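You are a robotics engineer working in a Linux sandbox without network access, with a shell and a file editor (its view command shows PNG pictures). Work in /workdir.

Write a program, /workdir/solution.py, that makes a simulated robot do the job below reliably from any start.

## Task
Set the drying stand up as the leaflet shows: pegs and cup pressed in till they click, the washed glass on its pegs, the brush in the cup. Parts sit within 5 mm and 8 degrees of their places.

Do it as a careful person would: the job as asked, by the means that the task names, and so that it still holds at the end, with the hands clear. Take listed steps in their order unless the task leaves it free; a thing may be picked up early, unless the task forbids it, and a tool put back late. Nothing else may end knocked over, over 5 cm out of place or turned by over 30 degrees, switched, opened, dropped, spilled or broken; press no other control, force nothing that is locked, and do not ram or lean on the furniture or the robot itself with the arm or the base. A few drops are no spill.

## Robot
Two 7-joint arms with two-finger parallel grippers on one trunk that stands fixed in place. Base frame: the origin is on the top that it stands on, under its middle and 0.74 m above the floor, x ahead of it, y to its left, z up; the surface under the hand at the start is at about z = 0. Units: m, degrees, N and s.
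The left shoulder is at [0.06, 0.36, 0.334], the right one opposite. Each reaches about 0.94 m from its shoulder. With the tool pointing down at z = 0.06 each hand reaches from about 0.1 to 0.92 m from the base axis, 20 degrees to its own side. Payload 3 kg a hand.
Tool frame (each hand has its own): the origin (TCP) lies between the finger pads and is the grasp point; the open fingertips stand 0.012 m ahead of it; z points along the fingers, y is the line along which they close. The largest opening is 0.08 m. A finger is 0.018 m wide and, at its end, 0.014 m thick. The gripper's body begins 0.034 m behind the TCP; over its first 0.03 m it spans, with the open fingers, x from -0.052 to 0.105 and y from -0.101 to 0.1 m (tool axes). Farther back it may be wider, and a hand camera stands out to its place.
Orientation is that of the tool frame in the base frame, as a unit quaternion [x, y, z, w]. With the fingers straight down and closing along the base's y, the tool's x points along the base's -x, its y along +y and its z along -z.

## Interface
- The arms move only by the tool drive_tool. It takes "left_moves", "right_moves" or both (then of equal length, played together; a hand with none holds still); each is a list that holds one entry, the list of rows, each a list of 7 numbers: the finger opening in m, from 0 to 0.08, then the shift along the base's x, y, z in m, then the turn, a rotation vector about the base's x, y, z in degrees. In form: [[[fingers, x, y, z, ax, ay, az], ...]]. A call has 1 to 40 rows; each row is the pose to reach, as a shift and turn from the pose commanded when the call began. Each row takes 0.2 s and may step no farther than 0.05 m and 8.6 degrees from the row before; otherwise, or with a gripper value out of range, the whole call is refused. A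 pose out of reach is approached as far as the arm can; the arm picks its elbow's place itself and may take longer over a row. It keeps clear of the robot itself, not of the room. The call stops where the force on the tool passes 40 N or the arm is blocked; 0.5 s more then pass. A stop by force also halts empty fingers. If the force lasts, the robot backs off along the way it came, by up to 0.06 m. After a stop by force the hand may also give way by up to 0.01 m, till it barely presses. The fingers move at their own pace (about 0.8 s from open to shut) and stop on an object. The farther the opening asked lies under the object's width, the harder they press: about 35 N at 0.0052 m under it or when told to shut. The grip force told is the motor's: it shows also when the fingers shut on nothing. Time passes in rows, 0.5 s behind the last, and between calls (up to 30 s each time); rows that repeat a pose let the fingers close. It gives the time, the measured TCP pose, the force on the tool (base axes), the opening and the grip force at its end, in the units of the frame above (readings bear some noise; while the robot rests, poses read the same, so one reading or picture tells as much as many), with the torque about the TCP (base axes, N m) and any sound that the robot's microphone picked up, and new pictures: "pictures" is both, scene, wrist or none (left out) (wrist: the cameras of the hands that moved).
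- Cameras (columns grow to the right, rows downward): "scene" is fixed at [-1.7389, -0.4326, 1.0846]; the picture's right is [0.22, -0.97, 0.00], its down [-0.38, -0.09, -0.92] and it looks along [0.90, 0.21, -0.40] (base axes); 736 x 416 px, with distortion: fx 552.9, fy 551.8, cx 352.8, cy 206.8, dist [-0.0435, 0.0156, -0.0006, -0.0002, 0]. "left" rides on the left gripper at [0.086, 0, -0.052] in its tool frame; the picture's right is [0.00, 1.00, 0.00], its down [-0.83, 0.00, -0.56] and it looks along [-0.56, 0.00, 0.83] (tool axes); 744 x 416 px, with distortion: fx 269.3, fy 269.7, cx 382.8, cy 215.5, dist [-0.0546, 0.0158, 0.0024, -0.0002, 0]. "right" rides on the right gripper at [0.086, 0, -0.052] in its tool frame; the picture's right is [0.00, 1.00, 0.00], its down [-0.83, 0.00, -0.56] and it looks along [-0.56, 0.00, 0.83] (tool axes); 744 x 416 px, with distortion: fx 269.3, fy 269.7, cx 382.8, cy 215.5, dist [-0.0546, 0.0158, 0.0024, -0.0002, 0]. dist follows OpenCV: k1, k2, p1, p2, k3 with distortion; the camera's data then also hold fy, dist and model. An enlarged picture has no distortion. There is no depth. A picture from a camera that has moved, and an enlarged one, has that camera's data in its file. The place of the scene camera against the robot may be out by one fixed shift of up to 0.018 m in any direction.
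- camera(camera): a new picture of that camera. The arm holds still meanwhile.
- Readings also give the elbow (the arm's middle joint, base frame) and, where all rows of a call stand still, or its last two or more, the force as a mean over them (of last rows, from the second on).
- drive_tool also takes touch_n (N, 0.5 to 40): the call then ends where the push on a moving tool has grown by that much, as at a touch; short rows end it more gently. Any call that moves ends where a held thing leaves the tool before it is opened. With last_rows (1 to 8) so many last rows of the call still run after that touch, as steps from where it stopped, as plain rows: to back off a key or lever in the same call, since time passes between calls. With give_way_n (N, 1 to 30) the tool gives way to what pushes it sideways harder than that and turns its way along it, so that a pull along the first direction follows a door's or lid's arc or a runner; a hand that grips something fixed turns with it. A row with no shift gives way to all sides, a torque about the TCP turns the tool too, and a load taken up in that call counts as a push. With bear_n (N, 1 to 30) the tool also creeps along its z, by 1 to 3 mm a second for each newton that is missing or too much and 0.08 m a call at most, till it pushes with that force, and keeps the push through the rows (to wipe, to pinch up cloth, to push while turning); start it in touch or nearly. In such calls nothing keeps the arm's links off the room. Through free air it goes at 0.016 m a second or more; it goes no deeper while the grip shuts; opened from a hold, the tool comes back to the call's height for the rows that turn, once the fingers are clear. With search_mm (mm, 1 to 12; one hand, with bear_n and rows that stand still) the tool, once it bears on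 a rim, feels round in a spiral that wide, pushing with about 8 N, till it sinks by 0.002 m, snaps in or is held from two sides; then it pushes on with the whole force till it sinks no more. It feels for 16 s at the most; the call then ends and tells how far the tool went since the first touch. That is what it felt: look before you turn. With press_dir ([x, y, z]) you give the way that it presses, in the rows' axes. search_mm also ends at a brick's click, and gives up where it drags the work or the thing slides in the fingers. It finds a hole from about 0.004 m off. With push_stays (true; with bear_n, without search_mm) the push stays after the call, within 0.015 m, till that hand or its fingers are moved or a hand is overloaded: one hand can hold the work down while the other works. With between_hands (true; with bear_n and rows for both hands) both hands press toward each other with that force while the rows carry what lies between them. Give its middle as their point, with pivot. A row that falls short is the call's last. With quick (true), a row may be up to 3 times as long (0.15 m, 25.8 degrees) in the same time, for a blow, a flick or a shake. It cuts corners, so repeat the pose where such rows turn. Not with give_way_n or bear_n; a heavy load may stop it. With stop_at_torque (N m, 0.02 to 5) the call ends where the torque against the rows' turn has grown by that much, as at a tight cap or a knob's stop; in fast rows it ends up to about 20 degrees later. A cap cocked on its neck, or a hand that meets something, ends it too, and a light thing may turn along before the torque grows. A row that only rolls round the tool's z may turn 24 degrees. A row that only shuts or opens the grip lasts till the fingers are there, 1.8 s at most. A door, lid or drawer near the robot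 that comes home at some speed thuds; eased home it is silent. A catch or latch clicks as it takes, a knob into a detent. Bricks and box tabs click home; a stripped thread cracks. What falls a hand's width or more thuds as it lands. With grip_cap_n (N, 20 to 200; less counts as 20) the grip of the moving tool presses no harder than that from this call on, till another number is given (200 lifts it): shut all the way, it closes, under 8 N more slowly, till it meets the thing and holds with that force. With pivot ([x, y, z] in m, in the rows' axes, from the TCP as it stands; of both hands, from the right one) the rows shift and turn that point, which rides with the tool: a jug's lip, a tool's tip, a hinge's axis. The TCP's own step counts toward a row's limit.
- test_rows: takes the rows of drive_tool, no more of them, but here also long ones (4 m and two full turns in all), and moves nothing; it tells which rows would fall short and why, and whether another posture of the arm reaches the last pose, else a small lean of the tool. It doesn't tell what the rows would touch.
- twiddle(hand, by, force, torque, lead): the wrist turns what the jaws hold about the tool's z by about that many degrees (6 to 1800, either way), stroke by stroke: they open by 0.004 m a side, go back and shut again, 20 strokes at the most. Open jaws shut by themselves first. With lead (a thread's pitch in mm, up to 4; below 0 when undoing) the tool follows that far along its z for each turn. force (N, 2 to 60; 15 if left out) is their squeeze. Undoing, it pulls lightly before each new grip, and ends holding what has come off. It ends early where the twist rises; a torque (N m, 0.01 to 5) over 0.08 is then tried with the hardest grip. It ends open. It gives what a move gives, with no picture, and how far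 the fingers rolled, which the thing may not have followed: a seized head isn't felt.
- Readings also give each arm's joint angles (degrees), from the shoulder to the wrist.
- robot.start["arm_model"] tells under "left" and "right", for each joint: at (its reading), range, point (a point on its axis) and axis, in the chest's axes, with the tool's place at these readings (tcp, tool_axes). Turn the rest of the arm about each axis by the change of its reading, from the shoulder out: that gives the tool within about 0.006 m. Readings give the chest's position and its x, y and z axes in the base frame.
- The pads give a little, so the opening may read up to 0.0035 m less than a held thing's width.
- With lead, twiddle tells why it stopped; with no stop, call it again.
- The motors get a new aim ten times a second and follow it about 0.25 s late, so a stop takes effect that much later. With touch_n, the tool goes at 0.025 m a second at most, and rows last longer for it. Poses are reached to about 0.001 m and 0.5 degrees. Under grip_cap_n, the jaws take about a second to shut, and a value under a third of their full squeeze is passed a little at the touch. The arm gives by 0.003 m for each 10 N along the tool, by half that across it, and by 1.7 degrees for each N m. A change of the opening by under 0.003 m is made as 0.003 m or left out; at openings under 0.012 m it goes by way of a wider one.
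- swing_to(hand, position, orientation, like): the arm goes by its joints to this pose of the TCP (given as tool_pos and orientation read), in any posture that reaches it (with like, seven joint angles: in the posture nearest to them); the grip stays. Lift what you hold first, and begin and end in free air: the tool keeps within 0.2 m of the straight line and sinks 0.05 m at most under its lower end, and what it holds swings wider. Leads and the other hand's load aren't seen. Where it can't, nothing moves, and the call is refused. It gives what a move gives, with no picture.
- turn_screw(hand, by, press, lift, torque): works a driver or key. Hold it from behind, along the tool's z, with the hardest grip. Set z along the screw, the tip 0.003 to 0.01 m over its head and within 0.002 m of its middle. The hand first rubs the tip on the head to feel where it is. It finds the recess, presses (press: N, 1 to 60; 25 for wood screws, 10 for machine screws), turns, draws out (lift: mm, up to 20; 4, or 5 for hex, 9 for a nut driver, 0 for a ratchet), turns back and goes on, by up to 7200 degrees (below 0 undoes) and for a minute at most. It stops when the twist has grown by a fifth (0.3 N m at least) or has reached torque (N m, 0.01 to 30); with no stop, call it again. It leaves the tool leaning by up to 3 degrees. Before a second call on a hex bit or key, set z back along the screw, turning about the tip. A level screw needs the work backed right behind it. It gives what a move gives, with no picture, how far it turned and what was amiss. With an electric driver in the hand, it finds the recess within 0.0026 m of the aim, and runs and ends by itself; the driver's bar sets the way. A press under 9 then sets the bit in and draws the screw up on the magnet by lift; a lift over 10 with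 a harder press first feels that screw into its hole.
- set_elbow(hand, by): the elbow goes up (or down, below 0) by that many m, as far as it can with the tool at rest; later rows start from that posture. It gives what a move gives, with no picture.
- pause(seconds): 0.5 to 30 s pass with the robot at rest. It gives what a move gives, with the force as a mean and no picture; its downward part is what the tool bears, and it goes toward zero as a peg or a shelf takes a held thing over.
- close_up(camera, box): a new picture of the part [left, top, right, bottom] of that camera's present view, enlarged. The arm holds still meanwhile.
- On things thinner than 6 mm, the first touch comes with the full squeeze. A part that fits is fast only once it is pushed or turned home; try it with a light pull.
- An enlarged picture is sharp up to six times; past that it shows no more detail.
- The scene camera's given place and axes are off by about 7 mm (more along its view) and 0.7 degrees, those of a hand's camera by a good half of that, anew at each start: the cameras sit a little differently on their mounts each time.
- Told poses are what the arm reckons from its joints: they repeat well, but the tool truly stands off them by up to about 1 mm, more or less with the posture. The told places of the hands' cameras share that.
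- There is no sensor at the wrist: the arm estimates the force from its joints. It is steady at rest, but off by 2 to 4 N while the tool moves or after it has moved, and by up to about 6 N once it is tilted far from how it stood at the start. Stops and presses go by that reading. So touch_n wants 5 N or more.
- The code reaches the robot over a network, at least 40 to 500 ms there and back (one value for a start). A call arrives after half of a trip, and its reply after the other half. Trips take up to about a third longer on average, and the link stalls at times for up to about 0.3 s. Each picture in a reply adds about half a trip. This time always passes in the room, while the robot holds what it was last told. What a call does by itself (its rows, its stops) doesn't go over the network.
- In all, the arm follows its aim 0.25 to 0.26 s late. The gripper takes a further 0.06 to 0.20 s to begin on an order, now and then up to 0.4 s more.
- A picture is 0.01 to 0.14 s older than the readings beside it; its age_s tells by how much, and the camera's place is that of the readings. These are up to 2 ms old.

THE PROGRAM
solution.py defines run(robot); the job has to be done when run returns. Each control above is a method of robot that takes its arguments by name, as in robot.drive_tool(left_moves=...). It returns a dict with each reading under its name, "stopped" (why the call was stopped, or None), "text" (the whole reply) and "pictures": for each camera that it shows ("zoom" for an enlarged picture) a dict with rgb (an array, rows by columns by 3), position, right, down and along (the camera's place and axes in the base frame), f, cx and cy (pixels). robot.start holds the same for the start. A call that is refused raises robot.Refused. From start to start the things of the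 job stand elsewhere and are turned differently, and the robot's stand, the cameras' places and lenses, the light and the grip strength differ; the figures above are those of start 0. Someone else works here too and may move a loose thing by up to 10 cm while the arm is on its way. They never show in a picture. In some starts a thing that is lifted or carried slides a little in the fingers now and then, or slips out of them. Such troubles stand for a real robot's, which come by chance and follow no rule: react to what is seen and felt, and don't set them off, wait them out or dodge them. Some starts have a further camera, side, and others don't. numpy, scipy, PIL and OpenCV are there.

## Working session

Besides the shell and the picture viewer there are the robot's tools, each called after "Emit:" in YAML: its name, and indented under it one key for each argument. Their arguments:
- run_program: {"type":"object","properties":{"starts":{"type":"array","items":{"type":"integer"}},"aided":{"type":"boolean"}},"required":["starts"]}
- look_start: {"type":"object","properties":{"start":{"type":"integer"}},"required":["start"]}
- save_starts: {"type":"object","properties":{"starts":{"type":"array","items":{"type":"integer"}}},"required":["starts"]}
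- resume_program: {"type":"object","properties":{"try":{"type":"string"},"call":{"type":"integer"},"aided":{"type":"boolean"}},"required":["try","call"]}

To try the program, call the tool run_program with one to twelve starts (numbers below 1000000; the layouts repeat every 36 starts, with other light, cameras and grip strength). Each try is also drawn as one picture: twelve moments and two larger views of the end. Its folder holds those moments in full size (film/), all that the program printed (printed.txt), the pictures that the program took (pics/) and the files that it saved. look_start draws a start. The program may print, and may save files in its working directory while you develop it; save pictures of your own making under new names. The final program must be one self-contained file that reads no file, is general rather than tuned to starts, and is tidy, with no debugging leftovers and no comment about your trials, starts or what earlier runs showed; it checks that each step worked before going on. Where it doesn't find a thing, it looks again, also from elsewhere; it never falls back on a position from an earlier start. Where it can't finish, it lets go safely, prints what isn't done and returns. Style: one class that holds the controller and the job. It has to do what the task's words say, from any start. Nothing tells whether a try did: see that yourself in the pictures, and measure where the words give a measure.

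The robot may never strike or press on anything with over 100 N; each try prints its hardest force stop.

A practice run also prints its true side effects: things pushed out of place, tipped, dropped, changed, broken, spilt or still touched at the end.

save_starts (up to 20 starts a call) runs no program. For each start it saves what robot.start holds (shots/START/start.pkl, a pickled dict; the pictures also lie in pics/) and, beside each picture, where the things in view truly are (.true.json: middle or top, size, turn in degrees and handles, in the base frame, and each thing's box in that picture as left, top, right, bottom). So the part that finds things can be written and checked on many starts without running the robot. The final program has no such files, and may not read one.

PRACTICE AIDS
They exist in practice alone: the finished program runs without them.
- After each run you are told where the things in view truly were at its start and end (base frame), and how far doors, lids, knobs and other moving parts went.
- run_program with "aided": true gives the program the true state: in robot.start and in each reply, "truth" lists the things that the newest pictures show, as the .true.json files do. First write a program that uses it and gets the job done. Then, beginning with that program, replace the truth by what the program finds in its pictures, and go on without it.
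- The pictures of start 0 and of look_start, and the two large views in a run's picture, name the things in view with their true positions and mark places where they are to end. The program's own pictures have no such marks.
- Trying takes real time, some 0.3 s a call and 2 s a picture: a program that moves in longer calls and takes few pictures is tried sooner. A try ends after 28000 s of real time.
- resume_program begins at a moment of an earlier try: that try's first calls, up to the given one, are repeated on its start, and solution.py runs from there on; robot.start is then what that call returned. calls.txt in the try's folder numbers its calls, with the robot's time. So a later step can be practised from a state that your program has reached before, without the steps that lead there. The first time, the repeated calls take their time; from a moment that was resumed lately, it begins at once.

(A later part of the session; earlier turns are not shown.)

```bash
cd /workdir; cat src/f_see.py
```

```text
    # ----- Seeing -----

    def look(self, hand, about=None):
        """A new view by a hand's camera, enlarged round some points if they are given."""
        if about is None:
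            picture = self.robot.camera(camera=hand)["pictures"][hand]
        else:
            lens = self.lens[hand]
            lens.pose = self.tool(hand) @ lens.on_tool @ self.mount[hand]
            pixels, size = project(lens, (about[:, None] + 0.012 * unit(SPOKES)).reshape(-1, 3)), np.array(lens.rgb.shape[1::-1])
            half = size / 2 * np.clip((np.ptp(pixels, axis=0) / size).max(), 0.25, 1)
            middle = np.clip((pixels.min(0) + pixels.max(0)) / 2, half, size - half)
            box = np.r_[middle - half, middle + half].astype(int).tolist()
            picture = self.robot.close_up(camera=hand, box=box)["pictures"]["zoom"]
        view = make_view(picture, hand)
        view.bodies = {h: (link_frames(h, self.joints(h)), self.tool(h), self.width(h)) for h in HANDS}
        return self.develop(view)

    def develop(self, view):
        """Corrects a view's pose and colours, and marks what the robot itself hides in it."""
        view.pose = view.told @ self.mount[view.hand]
        view.tone, view.cue = np.float32(view.rgb * self.white[view.hand] @ OPPONENTS.T), (None, None)
        view.free[:] = 1
        for _, tool, opening in view.bodies.values():
            for box in hand_boxes(opening)[len(HAND_BOXES):]:
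                blot(view.free, view, into(tool, box_edge_points(box[None] + [[-0.001], [0.001]])))
        view.ground = view.free.copy()
        balls, radii = arm_balls(view.bodies[other_hand(view.hand)][0])
        for *middle, radius in np.vstack([np.column_stack([balls, radii]), MAST_BALLS[:8]]):
            blot(view.ground, view, middle + radius * unit(SPOKES))
        for hand in HANDS:
            blot(view.ground, view, ARM_FOOT[hand] + FOOT_HULL)
        if self.stand is not None:
            top = LEAFLET_FOOT + (LEAFLET_TOP - BOARD_TOP) * np.tan(np.radians(LEAFLET_LEAN))
            corners = [(x, y * LEAFLET_HALF, z) for x, z in ((LEAFLET_FOOT, BOARD_TOP), (top, LEAFLET_TOP)) for y in (-1.02, 1.02)]
            blot(view.ground, view, into(self.stand, np.linspace(corners[:2], corners[2:], 8).reshape(-1, 3)))
        return view

    def view_from(self, hand, target, distance, yaws, slants=(0,), sides=(0,)):
        """Moves a camera over a point and looks; None if it cannot get there."""
        cost, joints = self.plan_view(hand, target, distance, yaws, slants, sides)
        if not np.isfinite(cost):
            return None
        self.go(hand, joints)
        return self.look(hand)

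    def find_stand(self):
        """Looks for the base by the pattern of its six white rings."""
        for hand, x, y in (("left", 0.32, 0), ("right", 0.32, 0), ("left", 0.36, 0.15), ("right", 0.36, -0.15)):
            view = self.view_from(hand, np.array([x, y, BASE_TOP]), 0.42, (0, 20, -20))
            if view is not None:
                score, stand = match_sockets(view, np.array([x, y]), 0.3)
                if score > 0.6:
                    self.stand = stand
                    return view
        raise Setback("the base was not found")

    def calibrate(self, first):
        """Works out the base's place, the cameras' mounts and their colours from views of the rings."""
        views = [first]
        for hand in HANDS:
            for yaw, slant in ((-80, -20), (0, 0), (80, -20)):
                views.append(self.view_from(hand, self.stand[:3, 3] + BASE_TOP * UP, 0.24, (yaw,), (slant,), (yaw,)))
        views, sightings = [view for view in views if view is not None], []
        for view in views:
            rings = [(socket, ring_middle(view, guess, 0.018)) for socket, guess in zip(SOCKETS, into(self.stand, SOCKETS))]
            rings = np.array([ring for ring in rings if ring[1] is not None])
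            if len(rings) > 2:
                sightings.append((view, rings[:, 0], project(view, rings[:, 1])))
        if any(sum(view.hand == hand for view, _, _ in sightings) < 2 for hand in HANDS):
            raise Setback("the sockets are not in plain view")
        rough = self.stand

        def misses(values):
            self.stand = rough @ frame(turn(2, values[2]), np.r_[values[:2] / 1000, 0])
            for hand, mount in zip(HANDS, values[3:].reshape(2, 6)):
                self.mount[hand] = frame(Rotation.from_rotvec(mount[3:], degrees=True).as_matrix(), mount[:3] / 1000)
            terms = [values[3:] / np.tile((4, 4, 6, 0.4, 0.4, 0.4), 2)]
            for view, sockets, pixels in sightings:
                view.pose = view.told @ self.mount[view.hand]
                miss = (project(view, into(self.stand, sockets)) - pixels) / view.focal * view.pose[2, 3]
                terms += [(miss - miss.mean(0)).ravel() / 0.00008, miss.mean(0) / 0.0004]
            return np.concatenate(terms)

        misses(least_squares(misses, np.zeros(15), method="lm").x)
        board = plan_grid(np.add(BOARD[0], 0.01), (LEAFLET_FOOT - 0.01, BOARD[1][1]), BOARD_TOP, 0.01).reshape(-1, 3)
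        board = into(self.stand, board[box_distance(board, *BASE) > 0.02])
        for hand in HANDS:
            pixels = [(view, project(view, board)) for view in views if view.hand == hand]
            colour = np.median(np.concatenate([sample(view.rgb, at[in_picture(view, at)]) for view, at in pixels]), 0)
            self.white[hand] = BOARD_COLOUR * colour.mean() / colour
        return [self.develop(view) for view in views]

    def survey(self, views=()):
        """Looks for the parts whose place is in doubt: first round where they were, then all over the workplace."""
        were = [out_of(self.stand, core_of(part.name, part.pose)[None])[0] for part in self.parts if not part.sure and part.pose is not None]
        near = [(x + dx, y + dy, 0.28) for x, y, _ in were for dx, dy in ((0, -0.05), (-0.04, 0.03), (0.04, 0.03))]
        views = list(views)
        for targets in filter(None, [near] + SURVEYS):
            for x, y, distance in targets:
                target = into(self.stand, np.array([(x, y, 0)]))[0] + self.random.normal(0, 0.01, 3)
                hand = "left" if target[1] > 0 else "right"
                views.append(self.view_from(hand, target, distance, np.arange(-60, 61, 20), (0, 8, 16), np.arange(0, 360, 45)))
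            views, doubtful = list(filter(None, views)), [part for part in self.parts if not part.sure]
            for view in views:
                shade(view, self.clutter(doubtful))
            for name in KINDS:
                self.locate(views, [part for part in doubtful if part.name == name], SURE if targets is not SURVEYS[-1] else LIKELY)
            if all(part.sure for part in self.parts):
                break
            views = []
        self.surveyed = True

    def height_of(self, name, poses):
        """How far a part at these poses is above resting on the table, the board or the base."""
        points = out_of(self.stand, into(poses, skin(name, 0.005)))
        ground = np.max([(box_distance(points * (1, 1, 0), *box) < -0.003) * box[1][2] for box in (BOARD, BASE)], 0)
        return (points[..., 2] - ground).min(-1)

    def resting_poses(self, name, place, tilts, step):
        """Poses of a part that rests with its middle over a place, at these tilts and all turns."""
        tilts, turns = np.array([(tilt, around) for tilt in tilts for around in range(0, 360, step if tilt % 180 else 360)]).T
        poses = frame(turn(2, turns) @ turn(1, tilts))
        poses = moved(poses, np.r_[place[:2], 0] - middle_of(name, poses))
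        return moved(poses, -self.height_of(name, poses)[:, None] * UP)

    def settle(self, views, name, guess):
        """The likeness and pose of a part near a guessed pose: on the ground, and upright if it nearly is, if the views allow."""
        pose = fit_part(views, name, guess, 0.005)
        score = likeness(views, name, pose) * (-0.016 < self.height_of(name, pose) < 0.03)
        if score > 0.8 * LIKELY:
            middle, upright = middle_of(name, pose), angle(pose[:3, 2], UP) < 20
            rest = frame(origin=middle - KINDS[name].length / 2 * UP) if upright else pose
            ray = np.mean([unit(view.pose[:3, 3] - middle) for view in views], 0)
            rest = moved(rest, -self.height_of(name, rest) * ray / max(ray[2], 0.5))
            rest = fit_part(views, name, rest, 0.004, (0.02, 0.02, 0.0004) + (0.003 if upright else 0.05,) * 3)
            if (resting := likeness(views, name, rest)) > 0.65 * score:
                score, pose = max(score, resting), rest
        return Record(score=score, pose=pose)

    def spots(self, views, name):
        """The places where the views show a part's colour, likeliest first, each with its best view."""
        local = plan_grid((-0.42, -0.62), (0.33, 0.6), 0.022, 0.003)
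        grid = into(self.stand, local)
        ground = grid[..., 0] > -0.03
        alike = {"cup": [(x, y, r + 0.005) for x, y, r, _ in HOLDERS],
                 "long peg": [(x, y, RING_RADIUS + 0.005) for x, y, _ in SOCKETS]}.get(name, [])
        alike += [(*out_of(self.stand, part.pose[None, :3, 3])[0, :2], 0.028) for part in self.parts if part.done]
        for x, y, radius in alike:
            ground &= np.hypot(local[..., 0] - x, local[..., 1] - y) > radius
        votes, seen = np.zeros(ground.shape), []
        for view in views:
            pixels = project(view, grid)
            seen.append(in_picture(view, pixels) & (sample(view.ground, pixels) > 0) & ground)
            cue = sample(colour_cue(view, KINDS[name].colour), pixels) * seen[-1]
            if name == "cup":
                cue *= np.where(box_distance(local, *BASE) < 0.008, 0.1, 1)
            votes += np.sqrt(blur(cue, 3)) * seen[-1]
        votes = (votes / np.maximum(np.sum(seen, 0), 1)) ** 2
        while votes.max() > 0.03:
            at = np.unravel_index(votes.argmax(), votes.shape)
            about = grid[at] + 0.04 * unit(SPOKES)
            merit = [sees[at] * in_picture(view, project(view, about)).mean() ** 2 / np.linalg.norm(view.pose[:3, 3] - grid[at])
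                     for view, sees in zip(views, seen)]
            yield grid[at], views[np.argmax(merit)]
            votes[np.linalg.norm(grid - grid[at], axis=-1) < 0.035] = 0

    def locate(self, views, parts, enough):
        """Gives parts of one kind the poses at which the views show that kind best; those like enough are sure."""
        if not parts:
            return
        name, found = parts[0].name, []
        known = [Record(score=1, pose=part.pose) for part in self.parts if part.sure and part.name == name]

        def weigh(guess):
            seeing = [view for view in views if in_picture(view, project(view, middle_of(name, guess)))]
            if seeing:
                found.append(self.settle(seeing, name, guess))
                found.sort(key=lambda match: -match.score)
                found[:] = [match for i, match in enumerate(found) if all(
                    np.linalg.norm(core_of(name, match.pose) - core_of(name, other.pose)) > 0.02 for other in known + found[:i])]

        for part in parts:
            if part.pose is not None:
                weigh(part.pose)
        if name == "brush":
            weigh(self.stand @ frame(origin=(*BRUSH_HOLDER[:2], BOARD_TOP)))
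        for place, view in islice(self.spots(views, name), 8 + 4 * len(parts)):
            sure = [core_of(name, match.pose) for match in known + found if match.score > SURE]
            if len(sure) >= len(known) + len(parts):
                break
            if all(np.linalg.norm((core - place)[:2]) > KINDS[name].length / 3 for core in sure):
                poses = self.resting_poses(name, place, KINDS[name].tilts, 12)
                for pose in scan(view, name, poses, 0.012 + 0.45 * KINDS[name].length, 4):
                    weigh(fit_part([view], name, pose, 0.005, (0.02, 0.02, 0.005, 0.3, 0.3, 0.3)))
        for part, match in zip(parts, found):
            if match.score > LIKELY:
                part.pose, part.sure = match.pose, match.score > enough

    def doubt(self, part):
        part.sure = self.surveyed = False

    def review(self, view, part):
        """The pose of a part as a view from near by shows it; if it or a neighbour is gone, that is a setback."""
        for other in self.parts:
            if other is not part and other.sure and not other.done and np.linalg.norm((other.pose - part.pose)[:2, 3]) < 0.24:
                shade(view, self.clutter([other]))
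                pose = fit_part([view], other.name, other.pose, 0.005, (0.004,) * 3 + (0.1,) * 3)
                if agreement(view, other.name, pose)[0] > 0.7 and likeness([view], other.name, pose) < 0.15:
                    self.doubt(other)
        shade(view, self.clutter([part]))
        name, flipped = part.name, part.pose @ frame(turn(0, 180), 2 * KINDS[part.name].core * UP)
        fits = [fit_part([view], name, guess, 0.005) for guess in (part.pose, flipped)]
        best = fits[int(agreement(view, name, fits[1])[1] > agreement(view, name, fits[0])[1] + 0.1)]
        tilt = 0.01 if angle(part.pose[:3, 2], UP) < 3 else 0.05
        pose = fit_part([view], name, part.pose, 0.004, (0.003, 0.003, 0.001, tilt, tilt, 0.1))
        if not shows(view, name, best):
            self.doubt(part)
        elif apart(name, best, pose) > 0.012:
            part.pose = best
            self.doubt(part)
        if not self.surveyed:
            raise Setback(f"things round the {name} are not where they seemed")
        return pose
```

```bash
cd /workdir; cat src/g_job.py; cat dev.py ex7.py ksim.py ed.py
```

```text
    def check_load(self, hand, about=()):
        """Measures how the held part sits in the fingers; a part that has slid calls for a new plan."""
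        load, tool = self.held[hand], self.tool(hand)
        name, expected = load.part.name, tool @ load.pose
        view = self.look(hand, np.vstack([points_of(name, expected), *about]))
        loose = (0.005, 0.002, 0.005, 0.03, 0.2, 0.03)
        pose = fit_part([view], name, expected, 0.004, loose, tool[:3, :3])
        if apart(name, pose, expected) < 0.003 and shows(view, name, pose):
            pose = fit_part([view], name, expected, 0.003, (0.001,) * 3 + (0.015,) * 3)
        else:
            view = self.look(hand)
            lean, along = combinations(np.arange(-90, 91, 3.0), np.arange(-0.024, 0.025, 0.004))
            pads = frame(origin=PAD_MIDDLE * UP)
            slid = tool @ pads @ frame(turn(1, lean)) @ np.linalg.inv(pads) @ load.pose @ frame(origin=along[:, None] * UP)
            poses = [pose] + [fit_part([view], name, guess, 0.004, loose, tool[:3, :3]) for guess in scan(view, name, slid, 0.004, 6)]
            pose = max(poses, key=lambda pose: np.prod(agreement(view, name, pose) ** (0.3, 1, 0)))
            if not shows(view, name, pose):
                raise Setback(f"the {name} is not seen in the {hand} hand")
        load.pose, load.part.pose = np.linalg.inv(tool) @ pose, pose
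        if apart(name, pose, expected) > 0.004:
            raise Setback(f"the {name} has slid in the {hand} hand")
        blot(view.free, view, points_of(name, pose))
        return view

    def sight(self, view, name, place):
        """The pose at which a part is home, as a view shows its socket or the part that is to carry it."""
        support = place.support
        if support:
            shade(view, self.clutter([support]))
            pose = fit_part([view], support.name, support.pose, 0.004, (0.0015, 0.0015, 0.0004, 0.03, 0.03, 0.03))
            return pose @ frame(origin=(SEATS[name] - SEATS[support.name]) * UP)
        rings = into(self.stand, SOCKETS)
        for socket in np.argsort(np.linalg.norm(rings - rings[place.socket], axis=1)):
            middle = None if socket in self.filled else ring_middle(view, rings[socket], 0.005)
            if middle is not None:
                return moved(place.pose, middle - rings[socket])
        return place.pose

    # ----- Handling -----

    def close_on(self, hand, part, goal, shift, grip):
        """Comes in to the goal from the shifted pose and shuts the fingers on the part there."""
        opening = self.opening[hand]
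        self.drive(hand, moved(goal, shift))
        self.drive(hand, goal, touch_n=7)
        if self.distance_to(hand, goal) < 0.003:
            self.drive(hand, opening=0, rest=3, grip_cap_n=20 if "glass" in part.name else 200)
            if -0.0045 < self.width(hand) - grip.width < 0.002:
                short = out_of(self.tool(hand), goal[None, :3, 3])[0] * (1, 0, 1)
                self.held[hand] = Record(part=part, pose=moved(np.linalg.inv(grip.pose), short), width=grip.width, setbacks=0)
                return
            self.drive(hand, opening=opening)
        if not self.held[other_hand(hand)]:
            self.doubt(part)
        self.drive(hand, moved(goal, shift))
        raise Setback(f"the {hand} hand did not get hold of the {part.name}")

    def let_go(self, hand, opening, shift):
        """Opens the fingers and takes the hand away."""
        load, self.held[hand] = self.held[hand], None
        load.part.pose = self.tool(hand) @ load.pose
        self.drive(hand, opening=opening)
        self.drive(hand, moved(self.tool(hand), shift), step=0.015)

    def take(self, stance, part):
        """Picks a part up from where it rests, once a look from near by has shown that it is still there."""
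        hand = stance.hand
        self.drive(hand, opening=stance.opening)
        self.go(hand, stance.over)
        pose = self.review(self.look(hand), part)
        goal, planned, part.pose = pose @ np.linalg.inv(part.pose) @ stance.pose, part.pose, pose
        if apart(part.name, pose, planned) > 0.006:
            raise Setback(f"the {part.name} lies otherwise than it seemed")
        self.close_on(hand, part, goal, stance.shift, stance.grip)
        self.drive(hand, moved(goal, stance.shift), step=0.012)

    def hand_over(self, giver, meeting):
        """Passes a part to the other hand, which takes it by a grip that puts it in."""
        taker, load = other_hand(giver), self.held[giver]
        part = load.part
        self.go(giver, meeting.give)
        self.check_load(giver)
        self.drive(taker, opening=meeting.grip.width + SPARE)
        self.travel(taker, meeting.over)
        view = self.look(taker, points_of(part.name, part.pose))
        pose = fit_part([view], part.name, part.pose, 0.004, (0.002,) * 3 + (0.03,) * 3)
        if self.width(giver) < EMPTY or apart(part.name, pose, part.pose) > 0.005:
            raise Setback(f"the {part.name} has moved in the {giver} hand")
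        self.close_on(taker, part, pose @ meeting.grip.pose, 0.06 * pose[:3, 2], meeting.grip)
        self.let_go(giver, load.width + SPARE, -0.09 * self.tool(giver)[:3, 2])

    def aim(self, hand, home, height):
        """The tool pose that has the held part in line with its home, that far above it."""
        pose = self.tool(hand) @ self.held[hand].pose
        spin = Rotation.align_vectors([home[:3, 2]], [pose[:3, 2]])[0].as_matrix()
        return frame(spin @ pose[:3, :3], home[:3, 3] + height * home[:3, 2]) @ np.linalg.inv(self.held[hand].pose)

    def is_home(self, hand, home):
        return (self.tool(hand) @ self.held[hand].pose)[2, 3] < home[2, 3] + 0.004

    def press_in(self, hand, home):
        """Presses the held part into its socket and tells whether it is fast: it clicked, or it holds a light pull."""
        self.drive(hand, rest=3, bear_n=30, search_mm=4, press_dir=(-UP).tolist())
        if "snap" in self.now["text"] or "click" in self.now["text"].partition("heard")[2]:
            return True
        self.drive(hand, moved(self.tool(hand), 0.012 * UP), touch_n=7)
        return self.is_home(hand, home)

    def slip_on(self, hand, home):
        """Lowers the held part onto its peg or into the cup, feeling round if it catches, and tells whether it is down."""
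        self.drive(hand, self.aim(hand, home, -0.004), touch_n=5)
        if not self.is_home(hand, home):
            self.drive(hand, rest=3, bear_n=8, search_mm=4, press_dir=(-home[:3, 2]).tolist())
        return self.is_home(hand, home)

    def put(self, stance, place):
        """Brings the held part over its place, puts it in, lets go and looks whether it sits there."""
        hand, part = stance.hand, self.held[stance.hand].part
        self.go(hand, stance.over)
        about = points_of(place.support.name, place.support.pose) if place.support else into(self.stand, SOCKETS[[place.socket]])
        home = self.sight(self.check_load(hand, about), part.name, place)
        try:
            self.drive(hand, self.aim(hand, home, place.entry + 0.005), touch_n=7)
            self.check_load(hand)
            self.drive(hand, self.aim(hand, home, place.entry + 0.003), touch_n=7)
            if not (self.slip_on if place.support else self.press_in)(hand, home):
                raise Setback(f"the {part.name} does not go in")
        except Setback:
            self.drive(hand, moved(self.tool(hand), (stance.pose[2, 3] + place.rise - self.tool(hand)[2, 3]) * UP), touch_n=20)
            raise
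        self.let_go(hand, stance.opening, stance.shift)
        seen = self.sits(part, home, self.look(hand, points_of(part.name, home)))
        if not (seen or self.sits(part, home, self.view_from(hand, home[:3, 3], 0.22, (-60, -20, 20, 60), (30,), (90, 135, 225, 270)))):
            self.doubt(part)
            raise Setback(f"the {part.name} does not sit in its place")
        part.done, self.filled[place.socket] = True, part

    def sits(self, part, home, view):
        """Whether a view shows the part at its home."""
        if view is None:
            return False
        shade(view, self.clutter([part]))
        part.pose = fit_part([view], part.name, home, 0.004, (0.002, 0.002, 0.0005, 0.04, 0.04, 0.04))
        return shows(view, part.name, part.pose) and apart(part.name, part.pose, home) < 0.005

    def set_down(self, hand, place=None):
        """Puts the held part down on a free spot."""
        stance, part = self.plan_rest(hand, place), self.held[hand].part
        if stance is None:
            raise Setback(f"there is no spot for the {part.name}")
        self.go(hand, stance.over)
        self.drive(hand, moved(stance.pose, 0.012 * unit(stance.shift)), touch_n=7)
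        self.drive(hand, moved(self.tool(hand), -0.018 * UP), touch_n=5)
        self.let_go(hand, stance.opening, stance.shift)
        self.doubt(part)

    # ----- The job -----

    def place(self, name, socket):
        """Where a part belongs, what carries it there, and how far above its place it begins to go in."""
        support = self.filled.get(socket)
        entry = (SEATS[support.name] + KINDS[support.name].length if support else 0) - SEATS[name]
        return Record(pose=self.stand @ frame(origin=SOCKETS[socket] + SEATS[name] * UP), socket=socket,
                      support=support, entry=entry, rise=entry + (0.033 if support else 0.047))

    def fetch(self, name, place):
        """Picks up the loose part of that kind that is easiest to get to its place, or else to move to a better spot."""
        loose = [part for part in self.parts if part.name == name and not part.done]
        if not self.surveyed or not any(part.sure for part in loose):
            self.survey()
        loose = [part for part in loose if part.sure]
        offers = [(stance.cost, stance, part) for part in loose if (stance := self.plan_take(part, place))]
        if all(cost > DETOUR for cost, _, _ in offers):
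            offers += [(stance.cost + DETOUR, stance, part) for part in loose if (stance := self.plan_lift(part))]
        if not offers:
            for part in loose:
                self.doubt(part)
            raise Setback(f"the {name} is out of reach" if loose else f"the {name} was not found")
        self.take(*min(offers, key=lambda offer: offer[0])[1:])

    def advance(self, name, place):
        """Does what comes next in getting a part to its place."""
        hand = next((hand for hand in HANDS if self.held[hand]), None)
        if hand is None:
            return self.fetch(name, place)
        load, grip = self.held[hand], self.grip_of(hand)
        if load.setbacks < 4:
            if stance := self.plan_put(hand, load.part, place, [grip]):
                return self.put(stance, place)
            if meeting := self.plan_handover(hand, load.part, place, grip):
                return self.hand_over(hand, meeting)
        return self.set_down(hand, place)

    def regroup(self):
        """After a setback, finds out whether the hands still have what they held."""
        self.now = self.robot.pause(seconds=1.0)
        for hand, load in self.held.items():
            if load and self.width(hand) < EMPTY:
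                pose, self.held[hand] = self.tool(hand) @ load.pose, None
                if not self.held[other_hand(hand)]:
                    load.part.pose = moved(pose, -self.height_of(load.part.name, pose) * UP)
                    self.doubt(load.part)
            elif load:
                load.setbacks += 1

    def step(self, name, socket):
        """Gets a part of that kind to its place, trying anew after each setback."""
        place, trouble = self.place(name, socket), Setback(f"the {name} did not get to its place")
        self.tried = []
        for _ in range(ROUNDS):
            try:
                self.advance(name, place)
            except Setback as setback:
                trouble = setback
                self.regroup()
            if self.filled.get(socket) is not place.support:
                return
        raise trouble

    def get_ready(self):
        for hand in HANDS:
            self.drive(hand, opening=0.014)
        self.travel("right", PARKED)
        self.survey(self.calibrate(self.find_stand()))

    def clear_hand(self, hand):
        """Puts down what a hand still holds, if need be right where it is, and parks the arm."""
        for attempt in range(4):
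            try:
                if self.held[hand] and attempt < 2:
                    self.set_down(hand)
                elif self.held[hand]:
                    self.drive(hand, moved(self.tool(hand), -self.tool(hand)[2, 3] * UP), touch_n=5)
                    self.let_go(hand, self.held[hand].width + SPARE, 0.08 * UP)
                return self.travel(hand, PARKED)
            except Setback:
                self.regroup()
        print(f"The {hand} arm could not be parked.")

    def work(self):
        left = list(STEPS)
        try:
            self.get_ready()
            while left:
                self.step(*left[0])
                left.pop(0)
        except Setback as setback:
            print(f"Stopped, as {setback}. Not in place: {', '.join(name for name, _ in left)}.")
        for hand in sorted(HANDS, key=lambda hand: self.tool(hand)[2, 3]):
            self.clear_hand(hand)


import pickle,time,resource,traceback,re as _re
np.set_printoptions(precision=1,suppress=True,linewidth=200)
NM={'long white peg':'long peg','short yellow peg':'short peg','black brush cup':'cup','red stem brush':'brush'}
def kname(n): return NM.get(n) or (n.split()[0]+' glass' if 'glass' in n else None)
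class Spy:
    def __init__(s,robot): s.r=robot;s.start=robot.start;s.Refused=robot.Refused;s.n=0;s.truth=robot.start.get('truth');s.verbose=False;s.seen=[];s.T={}
    def __getattr__(s,k):
        f=getattr(s.r,k)
        def g(**a):
            s.n+=1;t=time.time()
            try: r=f(**a)
            except s.Refused as e: print(f'   [{s.n}] REFUSED {k} {e}',np.array(a.get('like',[])),flush=True);raise
            s.T[k]=s.T.get(k,0)+time.time()-t
            if r.get('truth'): s.truth=r['truth'];s.seen=s.seen[-200:]+r['truth']
            h='left' if 'left_moves' in a else 'right' if 'right_moves' in a else a.get('hand')
            opts={k:v for k,v in a.items() if k not in('left_moves','right_moves','position','orientation','like','hand')}
            extra=[l for l in r['text'].split('\n') if not _re.match(r'(left|right|time_s|chest|truth|head pan)',l)]
            if k=='drive_tool' and ('bear_n' in opts or 'rest' in opts or r['stopped']) or (h and r['stopped']) or s.verbose or any('heard' in l for l in extra):
                print(f"   [{s.n}] {k[:5]} {h} {list(opts.values())[:2]}",*([np.array(r[h+'_tool_pos'])*1000,'F',r[h+'_ft_force'],'w',r[h+'_gripper_width'],r[h+'_grip_force']] if h else []),_re.sub(r'; the commanded.*|stopped in row \d+ \(\w+ hand\): |the force on the tool changed by as much as was asked','',' | '.join(extra))[:300],flush=True)
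            return r
        return g
def err(J,name,pose,axes=np.eye(3)):
    ts=[t for t in J.robot.truth or [] if kname(t['name'])==name]
    if not ts or pose is None: return 'no truth'
    m=middle_of(name,pose);t=min(ts,key=lambda t:np.linalg.norm(m-t['centre']))
    return f"err {(m-t['centre'])@axes*1000} tilt {angle(pose[:3,2],UP):.1f}/{t['tilt']}"
def dev(robot):
    J=DryingStand(Spy(robot));J.VS=[];look=J.look
    def spy(*a,**k):
        v=look(*a,**k);J.last=v
        r=Record(**{k:x for k,x in vars(v).items() if k in('hand','told','dist','focal','middle','bodies')})
        r.png=cv2.imencode('.png',v.rgb)[1];r.truth=J.robot.truth;r.call=J.robot.n;r.held={h:l and (l.part.name,l.pose,l.width) for h,l in J.held.items()}
        r.parts=[(p.name,p.pose,p.done) for p in J.parts];r.stand=J.stand;r.caller=traceback.extract_stack()[-2].name
        J.VS.append(r);return v
    J.look=spy
    def wrap(name,before=None,after=None,err=False):
        f=getattr(J,name)
        def g(*a,**k):
            t=time.process_time()
            if before: print(f'[{J.robot.n}]',name,before(*a,**k),flush=True)
            try: r=f(*a,**k)
            except Setback as e:
                if err: print(f'[{J.robot.n}]  SETBACK',e,flush=True)
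                raise
            if after and (x:=after(r,*a,**k)) is not None: print(f'[{J.robot.n}]  ',name,x,flush=True)
            return r
        setattr(J,name,g)
    def lean(p): return round(np.degrees(np.arctan2(-p[0,2],-p[2,2])))
    def ed(n,p): return f"e{agreement(J.last,n,p)[1]:.2f}"
    def load(r,h,*a,**k):
        l=J.held[h];n=l.part.name;J.develop(J.last)
        out=f"{h} {ed(n,l.part.pose)} {err(J,n,l.part.pose,J.tool(h)[:3,:3])} foot {l.pose[:3,3]*1000} axis {np.degrees(l.pose[:3,2])}"
        blot(J.last.free,J.last,points_of(n,l.part.pose));return out
    def desc(st): return f"{st.hand} {'P' if abs(st.grip.pose[2,1])>0.9 else ''} final={getattr(st,'final','LIFT')} w={st.grip.width} h={st.grip.pose[2,3]:.3f} lean={lean(st.grip.pose)} skew={st.grip.skew} cost={st.cost:.1f} open={st.opening:.3f} shift={st.shift*1000}"
    wrap('check_load',after=load)
    wrap('step',before=lambda n,s:f'===== {n} {s} cpu {time.process_time():.0f} real {time.time()-T0:.0f}')
    wrap('advance',err=True)
    wrap('take',before=lambda p,st:f"{desc(st)} at {p.pose[:3,3]*1000}")
    wrap('close_on',before=lambda h,p,*a:f"{h} {ed(p.name,p.pose)} {err(J,p.name,p.pose)}")
    wrap('hand_over',before=lambda *a:'')
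    wrap('set_down',before=lambda *a:'')
    wrap('survey',before=lambda *a:'',after=lambda *a:' '.join(f"{p.name[:3]}:{err(J,p.name,p.pose)[4:]};" for p in J.parts if not p.done and (p.pose is None or bad(J,p))))
    wrap('find',after=lambda r,v,n,c,g:f"{n} {[round(float(s),2) for s,_ in r]}" if len(r)<c or any(s<0.55 for s,_ in r) else None)
    wrap('sight',after=lambda r,v,n,pl:f"{(r-pl.pose)[:3,3]*1000} axis {np.degrees(r[:2,2])}")
    wrap('put',before=lambda st,pl:f'{st.hand} cost {st.cost:.1f}')
    wrap('sits',after=lambda r,p,home,v:f"{r} {ed(p.name,p.pose)} apart {apart(p.name,p.pose,home)*1000:.1f} {err(J,p.name,p.pose)}")
    return J
def bad(J,p):
    ts=[t for t in J.robot.seen if kname(t['name'])==p.name]
    return ts and min(np.linalg.norm(middle_of(p.name,p.pose)-t['centre']) for t in ts)>0.004
T0=time.time()
def save(J):
    pickle.dump(dict(views=J.VS,stand=J.stand,mount=J.mount,white=J.white,parts=J.parts,start=J.robot.start),open('data.pkl','wb'))
    print('cpu',round(time.process_time()),'MB',resource.getrusage(0).ru_maxrss//1024,'views',len(J.VS),'calls',J.robot.n,{k:round(v) for k,v in J.robot.T.items()})
def restore(robot,path):
    D=pickle.load(open(path,'rb'));robot.start['pictures']=D['start']['pictures'];now=robot.start
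    robot.start=D['start'];J=dev(robot);J.now=now;robot.start=now
    J.stand,J.mount,J.white,J.parts=D['stand'],D['mount'],D['white'],D['parts']
    for p in J.parts:
        if p.done: J.filled[int(np.linalg.norm(into(J.stand,SOCKETS)-p.pose[:3,3],axis=1).argmin())]=p
    for h in HANDS: J.opening[h]=round(J.width(h),3)
    return J
def terms(self,hand,joints,other_joints):
    other = other_hand(hand)
    balls, radii = arm_balls(link_frames(hand, joints));links = len(ARM_BALLS);arm = balls[:, 8:links]
    other_balls, other_radii = arm_balls(link_frames(other, other_joints))
    fixed = np.concatenate([MAST_BALLS] + [FOOT_BALLS + np.r_[ARM_FOOT[h], 0] for h in HANDS])
    return 1000*np.array([ball_gap(balls[:, 8:], radii[8:], fixed[:, :3], fixed[:, 3]),
            ball_gap(arm, radii[8:links], other_balls, other_radii),
            ball_gap(balls[:, links:], radii[links:], other_balls[:links], other_radii[:links]),
            ball_gap(balls[:, FOREARM + 2:], radii[FOREARM + 2:], balls[:, :10], radii[:10]),
            ball_gap(balls[:, links:], radii[links:], balls[:, 14:FOREARM + 3], radii[14:FOREARM + 3])]).T
def run(robot):
    J=dev(robot)
    try: J.work()
    finally:
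        save(J);print('\n'*1500,'done',sum(p.done for p in J.parts))
"kinematic run of the job loop with true poses"
import offl
from offl import *
from state import setq
class Refused(Exception): pass
class Fake:
    Refused=Refused
    def __init__(s): s.n=0;s.width=None
    def reply(s): s.n+=1;s.J.now=dict(s.J.now,stopped=None,text='heard: snap');return s.J.now
    def pause(s,**k): return s.reply()
    def swing_to(s,hand,like,**k): s.swings+=1;setq(s.J,hand,np.array(like));return s.reply()
    def drive_tool(s,**k):
        J=s.J;h='left' if 'left_moves' in k else 'right';r=np.array(k[h+'_moves'][0][-1]);T=J.tool(h)
        goal=frame(Rotation.from_rotvec(r[4:],degrees=True).as_matrix()@T[:3,:3],T[:3,3]+r[1:4])
        if 'bear_n' in k: goal=moved(goal,-0.016*UP)
        if k.get('touch_n')==5 and J.held[h]:
            hh=J.height_of(J.held[h].part.name,goal@J.held[h].pose)
            if hh<0: goal=moved(goal,-hh*UP)
        p=straight_path(h,J.joints(h),goal)
        if p is not None and joint_room(p).min()>0: setq(J,h,p[-1])
        J.now[h+'_gripper_width']=r[0] if r[0]>0 else s.width[h]
        return s.reply()
offl.fit_part=lambda views,name,pose,*a: pose
offl.shows=lambda *a: True
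offl.shade=offl.blot=lambda *a: None
offl.ring_middle=lambda *a: None
def sim(s,sign=-1,seed=None,only=None):
    J=fake(s,sign);R=J.robot=Fake();R.J=J;R.width={};R.swings=0;J.now=dict(J.now);log=[]
    for p in J.parts: p.sure=True
    if seed is not None: shuffle(J,np.random.default_rng(seed))
    J.surveyed=True
    for h in HANDS: setq(J,h,PARKED);J.opening[h]=0.014
    J.look=lambda *a: Record(free=None);J.review=lambda v,p:p.pose
    def survey():
        for p in J.parts:
            if not p.sure: p.sure=True;p.pose=moved(p.pose,-J.height_of(p.name,p.pose)*UP)
        J.surveyed=True
    J.survey=survey
    co=J.close_on
    def close_on(h,part,goal,shift,grip):
        R.width[h]=grip.width;co(h,part,goal,shift,grip)
    J.close_on=close_on
    for name in ('take','hand_over','set_down','advance'):
        def g(*a,f=getattr(J,name),name=name):
            if name=='take':
                st=a[0];log.append(f"{st.hand[0]}{'P' if abs(st.grip.pose[2,1])>0.9 else ''}{'' if hasattr(st,'final') else 'LIFT'}{st.cost:.0f}")
            elif name!='advance': log.append(name[0].upper())
            try: return f(*a)
            except Setback as e:
                if name=='advance': log.append(f'<{str(e)[4:]}>')
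                raise
        setattr(J,name,g)
    out=[];t0=time.time()
    for n,k in STEPS:
        P=[p for p in J.parts if p.name==n and not p.done]
        if not P or only and n[:3] not in only:
            p=P[0] if P else Record(name=n,sure=True);p.pose=J.place(n,k).pose;p.done=True;J.filled[k]=p
            if not P: J.parts.append(p)
            continue
        log.clear();t=time.time();sw=R.swings
        try: J.step(n,k)
        except Setback as e: out.append(f'{n[:3]} FAILED {[x.pose[:3,3].round(3).tolist() for x in P]} '+' '.join(log[:8]));break
        if any('<' in x or 'LIFT' in x or x=='S' for x in log) or time.time()-t>15 or int(''.join(c for c in log[0] if c.isdigit()))>8: out.append(f"{n[:3]} {' '.join(log)} ({time.time()-t:.0f}s {R.swings-sw}sw);")
    print(s,sign,seed,f'{time.time()-t0:.0f}s {R.swings}sw',*out,flush=True);return J
def shuffle(J,rng):
    for p in J.parts:
        if p.name=='brush': continue
        for _ in range(50):
            a,r=rng.uniform(0,2*np.pi),rng.uniform(0.03,0.1);q=moved(p.pose,(r*np.cos(a),r*np.sin(a),0))
            m=middle_of(p.name,q);q=frame(origin=m)@frame(turn(2,rng.uniform(0,360)))@frame(origin=-m)@q
            q=moved(q,-J.height_of(p.name,q)*UP);pts=into(q,skin(p.name));l=out_of(J.stand,pts)
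            if cKDTree(J.clutter([p])).query(pts)[0].min()>0.008 and box_distance(l*(1,1,0),*BASE).min()>0.008 and l[:,0].max()<LEAFLET_FOOT-0.01 and ball_gap(pts,np.zeros(len(pts)),FIXED_BALLS[:,:3],FIXED_BALLS[:,3])>0.02 and pts[:,0].min()>0.09: p.pose=q;break
if __name__=='__main__':
    for a in sys.argv[1:]:
        a,_,only=a.partition(':');s,_,seed=a.partition('/');sim(abs(int(s)),1 if a[0]=='-' else -1,int(seed) if seed else None,only or None)
def sub(f,a,b,n=1):
    f=f if '/' in f or f.endswith('.py') else f'/workdir/src/{f}.py'
    s=open(f).read();assert s.count(a)>=1,(f,a);open(f,'w').write(s.replace(a,b) if n==0 else s.replace(a,b,n))
def cut(f,start,end,new):
    "replace from the text start up to (not including) the text end"
    f=f'/workdir/src/{f}.py';s=open(f).read();i=s.index(start);j=len(s) if end is None else s.index(end,i+1);open(f,'w').write(s[:i]+new+s[j:])
```

```bash
cd /workdir; cat src/d_vis.py
```

```text
def make_view(picture, hand):
    """A picture with its camera model; the pose is corrected later by the camera's mount."""
    axes = np.column_stack([picture["right"], picture["down"], picture["along"]])
    told = frame(Rotation.from_matrix(axes).as_matrix(), picture["position"])
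    dist = np.zeros(5) if picture.get("dist") is None else np.array(picture["dist"], float)
    return Record(hand=hand, told=told, pose=told, dist=dist, rgb=picture["rgb"],
                  free=np.ones(picture["rgb"].shape[:2], np.uint8), tone=None, cue=(None, None), cover=None,
                  focal=np.array([picture["f"], picture.get("fy", picture["f"])]),
                  middle=np.array([picture["cx"], picture["cy"]]) - 0.5)


def edge_map(view):
    """The direction of the edge at each pixel, as the cosine and sine of twice its angle, faded where it is faint."""
    smooth = blur(view.tone, 0.7)
    across, down = (cv2.Sobel(smooth, -1, dx, 1 - dx, scale=1 / 8) for dx in (1, 0))
    energy = (across ** 2 + down ** 2).sum(-1) + (0.015 * smooth[..., 0] + 1) ** 2
    return np.dstack([(across ** 2 - down ** 2).sum(-1), 2 * (across * down).sum(-1)]) * (view.free / energy)[..., None]


def ramp(value, low, high):
    return np.clip((value - low) / (high - low), 0, 1)


def colour_cue(view, colour):
    """How much each pixel looks like a part of that colour, from 0 to 1."""
    if view.cue[0] != colour:
        light, red, yellow = blur(view.tone, 0.8).transpose(2, 0, 1)
        level = np.median(light[::4, ::4])
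        strength = np.hypot(red, yellow) / (light + 0.1 * level)
        millimetre = 0.001 * view.focal[0] / max(view.pose[2, 3], 0.1)
        if colour in TINTS:
            behind = cv2.medianBlur(view.rgb, min(int(35 * millimetre), 70) * 2 + 1)
            _, red, yellow = (np.log((blur(np.float32(view.rgb), 0.8) + 3) / (behind + 3.0)) @ OPPONENTS.T).transpose(2, 0, 1)
            strength = np.hypot(red, yellow)
        if colour == "black":
            cue = ramp(light / level, 0.68, 0.48) * ramp(strength, 0.3, 0.2)
        elif colour == "white":
            size = int(6.5 * millimetre) * 2 + 3
            ridge = cv2.morphologyEx(light, cv2.MORPH_TOPHAT, np.ones((size, size), np.uint8))
            cue = ramp(ridge / (light + 1), 0.02, 0.1) * ramp(strength, 0.15, 0.09) * ramp(light / level, 0.6, 0.8)
        else:
            hue, spread, weak, strong, glaring = (PAINTS | TINTS)[colour]
            off = np.abs((np.degrees(np.arctan2(red, yellow)) - hue + 180) % 360 - 180)
            cue = ramp(off, spread + 5, spread - 3) * ramp(strength, weak, strong) * ramp(strength, glaring + 0.1, glaring)
        view.cue = colour, np.float32(cue * view.free)
    return view.cue[1]


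def project(view, points):
    """Pixels of points; those behind the camera or far beside it land outside the picture."""
    p = (points - view.pose[:3, 3]) @ view.pose[:3, :3]
    x, y = (np.clip(p[..., i] / np.maximum(p[..., 2], 1e-6), -2, 2) for i in (0, 1))
    k1, k2, p1, p2, k3 = view.dist
    r2 = x * x + y * y
    gain = 1 + r2 * (k1 + r2 * (k2 + r2 * k3))
    bent = [x * gain + 2 * p1 * x * y + p2 * (r2 + 2 * x * x), y * gain + p1 * (r2 + 2 * y * y) + 2 * p2 * x * y]
    return np.stack(bent, -1) * view.focal + view.middle


def in_picture(view, pixels, margin=2):
    """Whether pixels lie inside the picture and are not hidden by the camera's own hand."""
    inside = ((pixels >= margin) & (pixels <= np.array(view.rgb.shape[1::-1]) - 1 - margin)).all(-1)
    return inside & (sample(view.free, pixels) > 0)


def shade(view, points):
    """Notes how near to the camera known things come at each pixel, from points on them."""
    depths = out_of(view.pose, points)[:, 2]
    view.cover = np.full(view.free.shape, 9, np.float32)
    for depth, *pixel in sorted(np.column_stack([depths, project(view, points)])[depths > 0.03].tolist(), reverse=True):
        cv2.circle(view.cover, np.int32(pixel), int(0.004 * view.focal[0] / depth), depth + 0.008, -1)


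def in_sight(view, points):
    """Whether points show in the picture, with neither the hand nor a known thing in front of them."""
    pixels = project(view, points)
    open_ = view.cover is None or out_of(view.pose, points)[:, 2] < sample(view.cover, pixels)
    return in_picture(view, pixels, 4) & open_


def sample(image, pixels):
    """The image's values at pixels (..., 2)."""
    flat = np.resize(pixels.astype(np.float32).reshape(-1, 2), (pixels[..., 0].size // 1024 + 1, 1024, 2))
    values = cv2.remap(image, flat, None, cv2.INTER_LINEAR, borderMode=cv2.BORDER_REPLICATE)
    return values.reshape(-1, *image.shape[2:])[:pixels[..., 0].size].reshape(pixels.shape[:-1] + image.shape[2:])


def plan_grid(low, high, height, spacing):
    x, y = np.meshgrid(np.arange(low[0], high[0], spacing), np.arange(low[1], high[1], spacing), indexing="ij")
    return np.stack([x, y, np.full_like(x, height)], -1)


def blur(image, sigma):
    return cv2.GaussianBlur(image, (0, 0), sigma)


def ring_map(view, grid, spacing):
    """How much each place of a level grid looks like the middle of a socket's white ring."""
    pixels = project(view, grid)
    plan = sample(np.float32(view.rgb).mean(-1), pixels)
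    half = int(0.013 / spacing)
    radius = np.hypot(*np.mgrid[-half:half + 1, -half:half + 1]) * spacing
    pattern = blur(np.float32((radius > HOLE_RADIUS) & (radius < RING_RADIUS)), 0.0008 / spacing)
    match = cv2.matchTemplate(cv2.copyMakeBorder(plan, *[half] * 4, cv2.BORDER_REPLICATE), pattern, cv2.TM_CCOEFF_NORMED)
    return match * in_picture(view, pixels, 6)


def match_sockets(view, middle, radius):
    """How well the best pose of the base within a square round the middle fits the rings in a view, and that pose."""
    grid = plan_grid(middle - radius, middle + radius, BASE_TOP, 0.001)
    match = blur(cv2.dilate(ring_map(view, grid, 0.001), np.ones((5, 5))), 1)
    best = 0, None
    for yaw in range(-88, 89, 2):
        steps = np.round(SOCKETS @ turn(2, yaw).T / 0.001).astype(int)
        total = sum(np.roll(match, -step[:2], (0, 1)) for step in steps) / len(steps)
        if total.max() > best[0]:
            best = total.max(), frame(turn(2, yaw), grid.reshape(-1, 3)[total.argmax()] * (1, 1, 0))
    return best


def ring_middle(view, guess, reach):
    """The middle of the ring near a guessed place, on the same level, or None."""
    spacing = 0.0005
    grid = plan_grid(guess - reach - 0.013, guess + reach + 0.013, guess[2], spacing)
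    match = ring_map(view, grid, spacing) * (np.linalg.norm(grid - guess, axis=-1) < reach)
    if match.max() < 0.7:
        return None
    middle = grid.reshape(-1, 3)[match.argmax()]
    around = np.radians(np.arange(0, 360, 7.5))
    spokes = np.column_stack([np.cos(around), np.sin(around), 0 * around])
    radii = np.arange(0.003, 0.0115, 0.0002)
    for _ in range(4):
        light = sample(np.float32(view.rgb).mean(-1), project(view, middle + spokes[:, None] * radii[:, None]))
        light = np.maximum(light - (light.max(1, keepdims=True) + np.median(light[:, -1])) / 2, 0) + 1e-9
        reach_out = light @ radii / light.sum(1)
        terms = np.column_stack([spokes[:, :2], np.ones(len(spokes))])
        middle = middle + np.r_[np.linalg.lstsq(terms, reach_out, rcond=None)[0][:2], 0]
    return middle if np.std(reach_out) < 0.0004 else None


def blot(mask, view, points):
    """Clears a mask where the hull of those points lies that are in front of the camera."""
    points = points[out_of(view.pose, points)[:, 2] > 0.01]
    if len(points) > 2:
        cv2.fillConvexPoly(mask, cv2.convexHull(np.int32(project(view, points))), 0)


@lru_cache
def contour_marks(name, spacing):
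    """Places on a part's rims and sides that can show as contour: z, radius, normal, angle and whether on a side."""
    outline = KINDS[name].outline
    closed = np.vstack([(outline[0, 0], 0), outline, (outline[-1, 0], 0)])
    runs = np.diff(closed, axis=0)
    normals = unit(runs[:, ::-1] * (-1, 1))
    marks = []
    for (z, r), before, after in zip(outline, normals[:-1], normals[1:]):
        if before[1] * after[0] - before[0] * after[1] > 0.05:
            count = max(6, int(2 * np.pi * r / spacing))
            marks += [(z, r, *unit(before + after), 2 * np.pi * i / count, 0) for i in range(count)]
    for start, run, normal in zip(closed, runs, normals):
        count = int(run[0] / spacing)
        marks += [(*(start + run * (i + 0.5) / count), *normal, way, 1) for i in range(count) for way in (-1, 1)]
    return np.array(marks).T


def contour(view, name, pose, spacing):
    """Points that may lie on a part's outer contour at poses (..., 4, 4), their outward directions, and which do."""
    z, r, rise, spread, around, side = contour_marks(name, spacing)
    eye = out_of(pose, view.pose[None, :3, 3])
    graze = side * r / (np.hypot(eye[..., 0], eye[..., 1]) + 1e-9)
    around = np.arctan2(eye[..., 1], eye[..., 0]) + np.where(side, around * np.arccos(np.minimum(graze, 1)), around)
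    c, s, zero = np.cos(around), np.sin(around), np.zeros_like(around)
    points, normal = np.stack([r * c, r * s, z + zero], -1), np.stack([spread * c, spread * s, rise + zero], -1)
    sight = unit(points - eye)
    across = unit(np.cross(sight, np.stack([-s, c, zero], -1)))
    outward = np.where(side[:, None], normal, across * np.sign((across * normal).sum(-1, keepdims=True)))
    shown = ~pierces(KINDS[name].outline, points + 0.00005 * outward, sight) & (graze < 1)
    return into(pose, points), outward @ np.swapaxes(pose[..., :3, :3], -1, -2), shown


def pierces(outline, points, sight):
    """Whether the lines through the points along the sight directions pass through the solid."""
    nearest = -(points[..., :2] * sight[..., :2]).sum(-1) / ((sight[..., :2] ** 2).sum(-1) + 1e-12)
    climb = np.where(np.abs(sight[..., 2]) < 1e-9, 1e-9, sight[..., 2])
    hit = np.zeros(nearest.shape, bool)
    for (z0, r0), (z1, r1) in zip(outline[:-1], outline[1:]):
        if z1 > z0:
            ends = (z0 - points[..., 2]) / climb, (z1 - points[..., 2]) / climb
            p = points + np.clip(nearest, np.minimum(*ends), np.maximum(*ends))[..., None] * sight
            hit |= np.hypot(p[..., 0], p[..., 1]) < r0 + (r1 - r0) * (p[..., 2] - z0) / (z1 - z0)
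    return hit


def edge_offsets(view, points, outward, reach):
    """How far outward of each contour point the picture shows an edge, how clear it is, and a pixel's size there."""
    pixels = project(view, points)
    way = (project(view, points + 0.001 * outward) - pixels) / 0.001
    pixel = 1 / np.linalg.norm(way, axis=-1)
    way = way * pixel[:, None]
    step = max(0.5, reach / np.median(pixel) / 12)
    steps, aside = np.arange(-19, 20) * step, max(1.0, step)
    line = pixels[:, None] + steps[:, None] * way[:, None]
    beside = way[:, None, ::-1] * (aside, -aside)
    lines = gaussian_filter1d(sample(view.tone, np.array([line - beside, line, line + beside])), 1.0, axis=2)
    profile = lines.mean(0)
    slope = np.linalg.norm(profile[:, 2:] - profile[:, :-2], axis=-1)
    slant = np.linalg.norm(lines[2] - lines[0], axis=-1)[:, 1:-1] * step / aside
    clear = np.maximum(slope ** 2 - slant ** 2, 0) / (slope ** 2 + (0.02 * profile[:, 1:-1, 0] + 1.5) ** 2)
    offsets = steps[1:-1] * pixel[:, None]
    merit = (clear * np.exp(-(offsets / np.maximum(reach, 2 * pixel)[:, None]) ** 2) * slope ** 0.3)[:, 1:-1]
    merit *= (slope[:, 1:-1] >= slope[:, :-2]) & (slope[:, 1:-1] >= slope[:, 2:])
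    rows, best = np.arange(len(points)), merit.argmax(1) + 1
    low, top, high = (slope[rows, best + i] for i in (-1, 0, 1))
    shift = np.clip((high - low) / (2 * (2 * top - low - high) + 1e-6), -0.5, 0.5)
    return offsets[rows, best] + shift * step * pixel, clear[rows, best] * (merit.max(1) > 0), pixel


def middle_of(name, pose):
    return pose[..., :3, 3] + pose[..., :3, 2] * KINDS[name].length / 2


def core_of(name, pose):
    """The middle of a part's bulk, which hardly moves when the part is mistaken end for end."""
    return pose[..., :3, 3] + pose[..., :3, 2] * KINDS[name].core


def fit_part(views, name, pose, reach=0.004, give=(0.02,) * 3 + (0.5,) * 3, axes=np.eye(3)):
    """The pose near the given one at which a part's contour meets the edges in the views.

    give tells how far its middle may be off along the axes, and how far it may be turned about them (radians).
    """
    basis = np.kron(np.eye(2), axes)
    stiffness = basis @ np.diag(10 * np.asarray(give, float) ** -2) @ basis.T
    damping = np.diag([0.002 ** -2] * 3 + [0.08 ** -2] * 3)
    total = np.zeros(6)
    for near in np.geomspace(reach, 0.0005, 7):
        middle, rows = middle_of(name, pose), []
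        for view in views:
            points, outward, shown = contour(view, name, pose, 0.002)
            shown &= in_sight(view, points)
            if shown.any():
                points, outward = points[shown], outward[shown]
                rows.append(np.column_stack([*edge_offsets(view, points, outward, near), outward, np.cross(points - middle, outward)]))
        if not rows:
            break
        rows = np.concatenate(rows)
        offset, clear, pixel, terms = *rows[:, :3].T, rows[:, 3:]
        change, scale = np.zeros(6), np.maximum(near / 2, 0.8 * pixel)
        for _ in range(4):
            weighted = terms.T * clear / (1 + ((offset - terms @ change) / scale) ** 2) ** 2 / scale ** 2
            change = np.linalg.solve(weighted @ terms + damping + stiffness, weighted @ offset - stiffness @ total)
        total += change
        spin = Rotation.from_rotvec(change[3:]).as_matrix()
        pose = frame(spin @ pose[:3, :3], middle + change[:3] + spin @ (pose[:3, 3] - middle))
    return pose


def agreement(view, name, pose):
    """How well a view shows a part at that pose: the share of its contour in view, on an edge, and of its colour."""
    points, outward, shown = contour(view, name, pose, 0.002)
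    seen = shown & in_sight(view, points)
    if seen.sum() < 8:
        return np.zeros(3)
    offset, clear, pixel = edge_offsets(view, points[seen], outward[seen], 0.0005)
    inside = sample(colour_cue(view, KINDS[name].colour), project(view, points[seen] - 0.003 * outward[seen]))
    return np.array([seen.sum() / shown.sum(), np.mean(clear / (1 + (offset / np.maximum(0.0006, pixel)) ** 4)), inside.mean()])


def shows(view, name, pose):
    """Whether a near view has edges along most of a part's contour; glass takes on the colour of what is behind it."""
    seen, edged, _ = agreement(view, name, pose)
    return seen > 0.2 and edged > EDGED


def points_of(name, pose):
    return into(pose, skin(name, 0.01))


def apart(name, a, b):
    """How far the ends of a part at one pose are from its ends at another, at the most."""
    ends = np.outer((0, KINDS[name].length), UP)
    return np.linalg.norm(into(a, ends) - into(b, ends), axis=1).max()


def likeness(views, name, pose):
    """How well the views together show a part at that pose, from 0 to 1."""
    seen, edged, coloured = np.array([agreement(view, name, pose) for view in views]).T
    weight = seen ** 2 / max((seen ** 2).sum(), 0.5)
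    return (weight @ edged) * ramp(weight @ coloured / (0.5 if name == "brush" else 1), 0.05, 0.3)


def scan(view, name, poses, radius, count):
    """The few best matches among the poses, each tried at all level shifts up to the radius."""
    middle = middle_of(name, poses).mean(0)
    shifts = plan_grid((-radius, -radius), (radius, radius), 0, 0.0035).reshape(-1, 3)
    shifts = shifts[np.linalg.norm(shifts, axis=1) < radius]
    slides = project(view, middle + shifts) - project(view, middle)
    soft = 0.0016 * view.focal[0] / np.linalg.norm(middle - view.pose[:3, 3])
    edges = blur(edge_map(view), soft)
    cue = blur(colour_cue(view, KINDS[name].colour), soft)
    found = []
    for pose, points, outward, shown in zip(poses, *contour(view, name, poses, 0.005)):
        pixels = project(view, points[shown])
        way = project(view, points[shown] + 0.003 * outward[shown]) - pixels
        double = 2 * np.arctan2(way[:, 1], way[:, 0])
        at = pixels + slides[:, None]
        edged = sample(edges, at).reshape(len(at), -1) @ np.column_stack([np.cos(double), np.sin(double)]).ravel()
        score = (edged + 0.6 * (sample(cue, at - way) - sample(cue, at + way)).sum(1)) / len(pixels)
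        found.append((score.max(), moved(pose, shifts[score.argmax()])))
    best = []
    for _, pose in sorted(found, key=lambda match: -match[0]):
        if all(angle(pose[:3, 2], other[:3, 2]) > 20 or np.linalg.norm(pose[:3, 3] - other[:3, 3]) > 0.02 for other in best):
            best.append(pose)
        if len(best) == count:
            break
    return best
```

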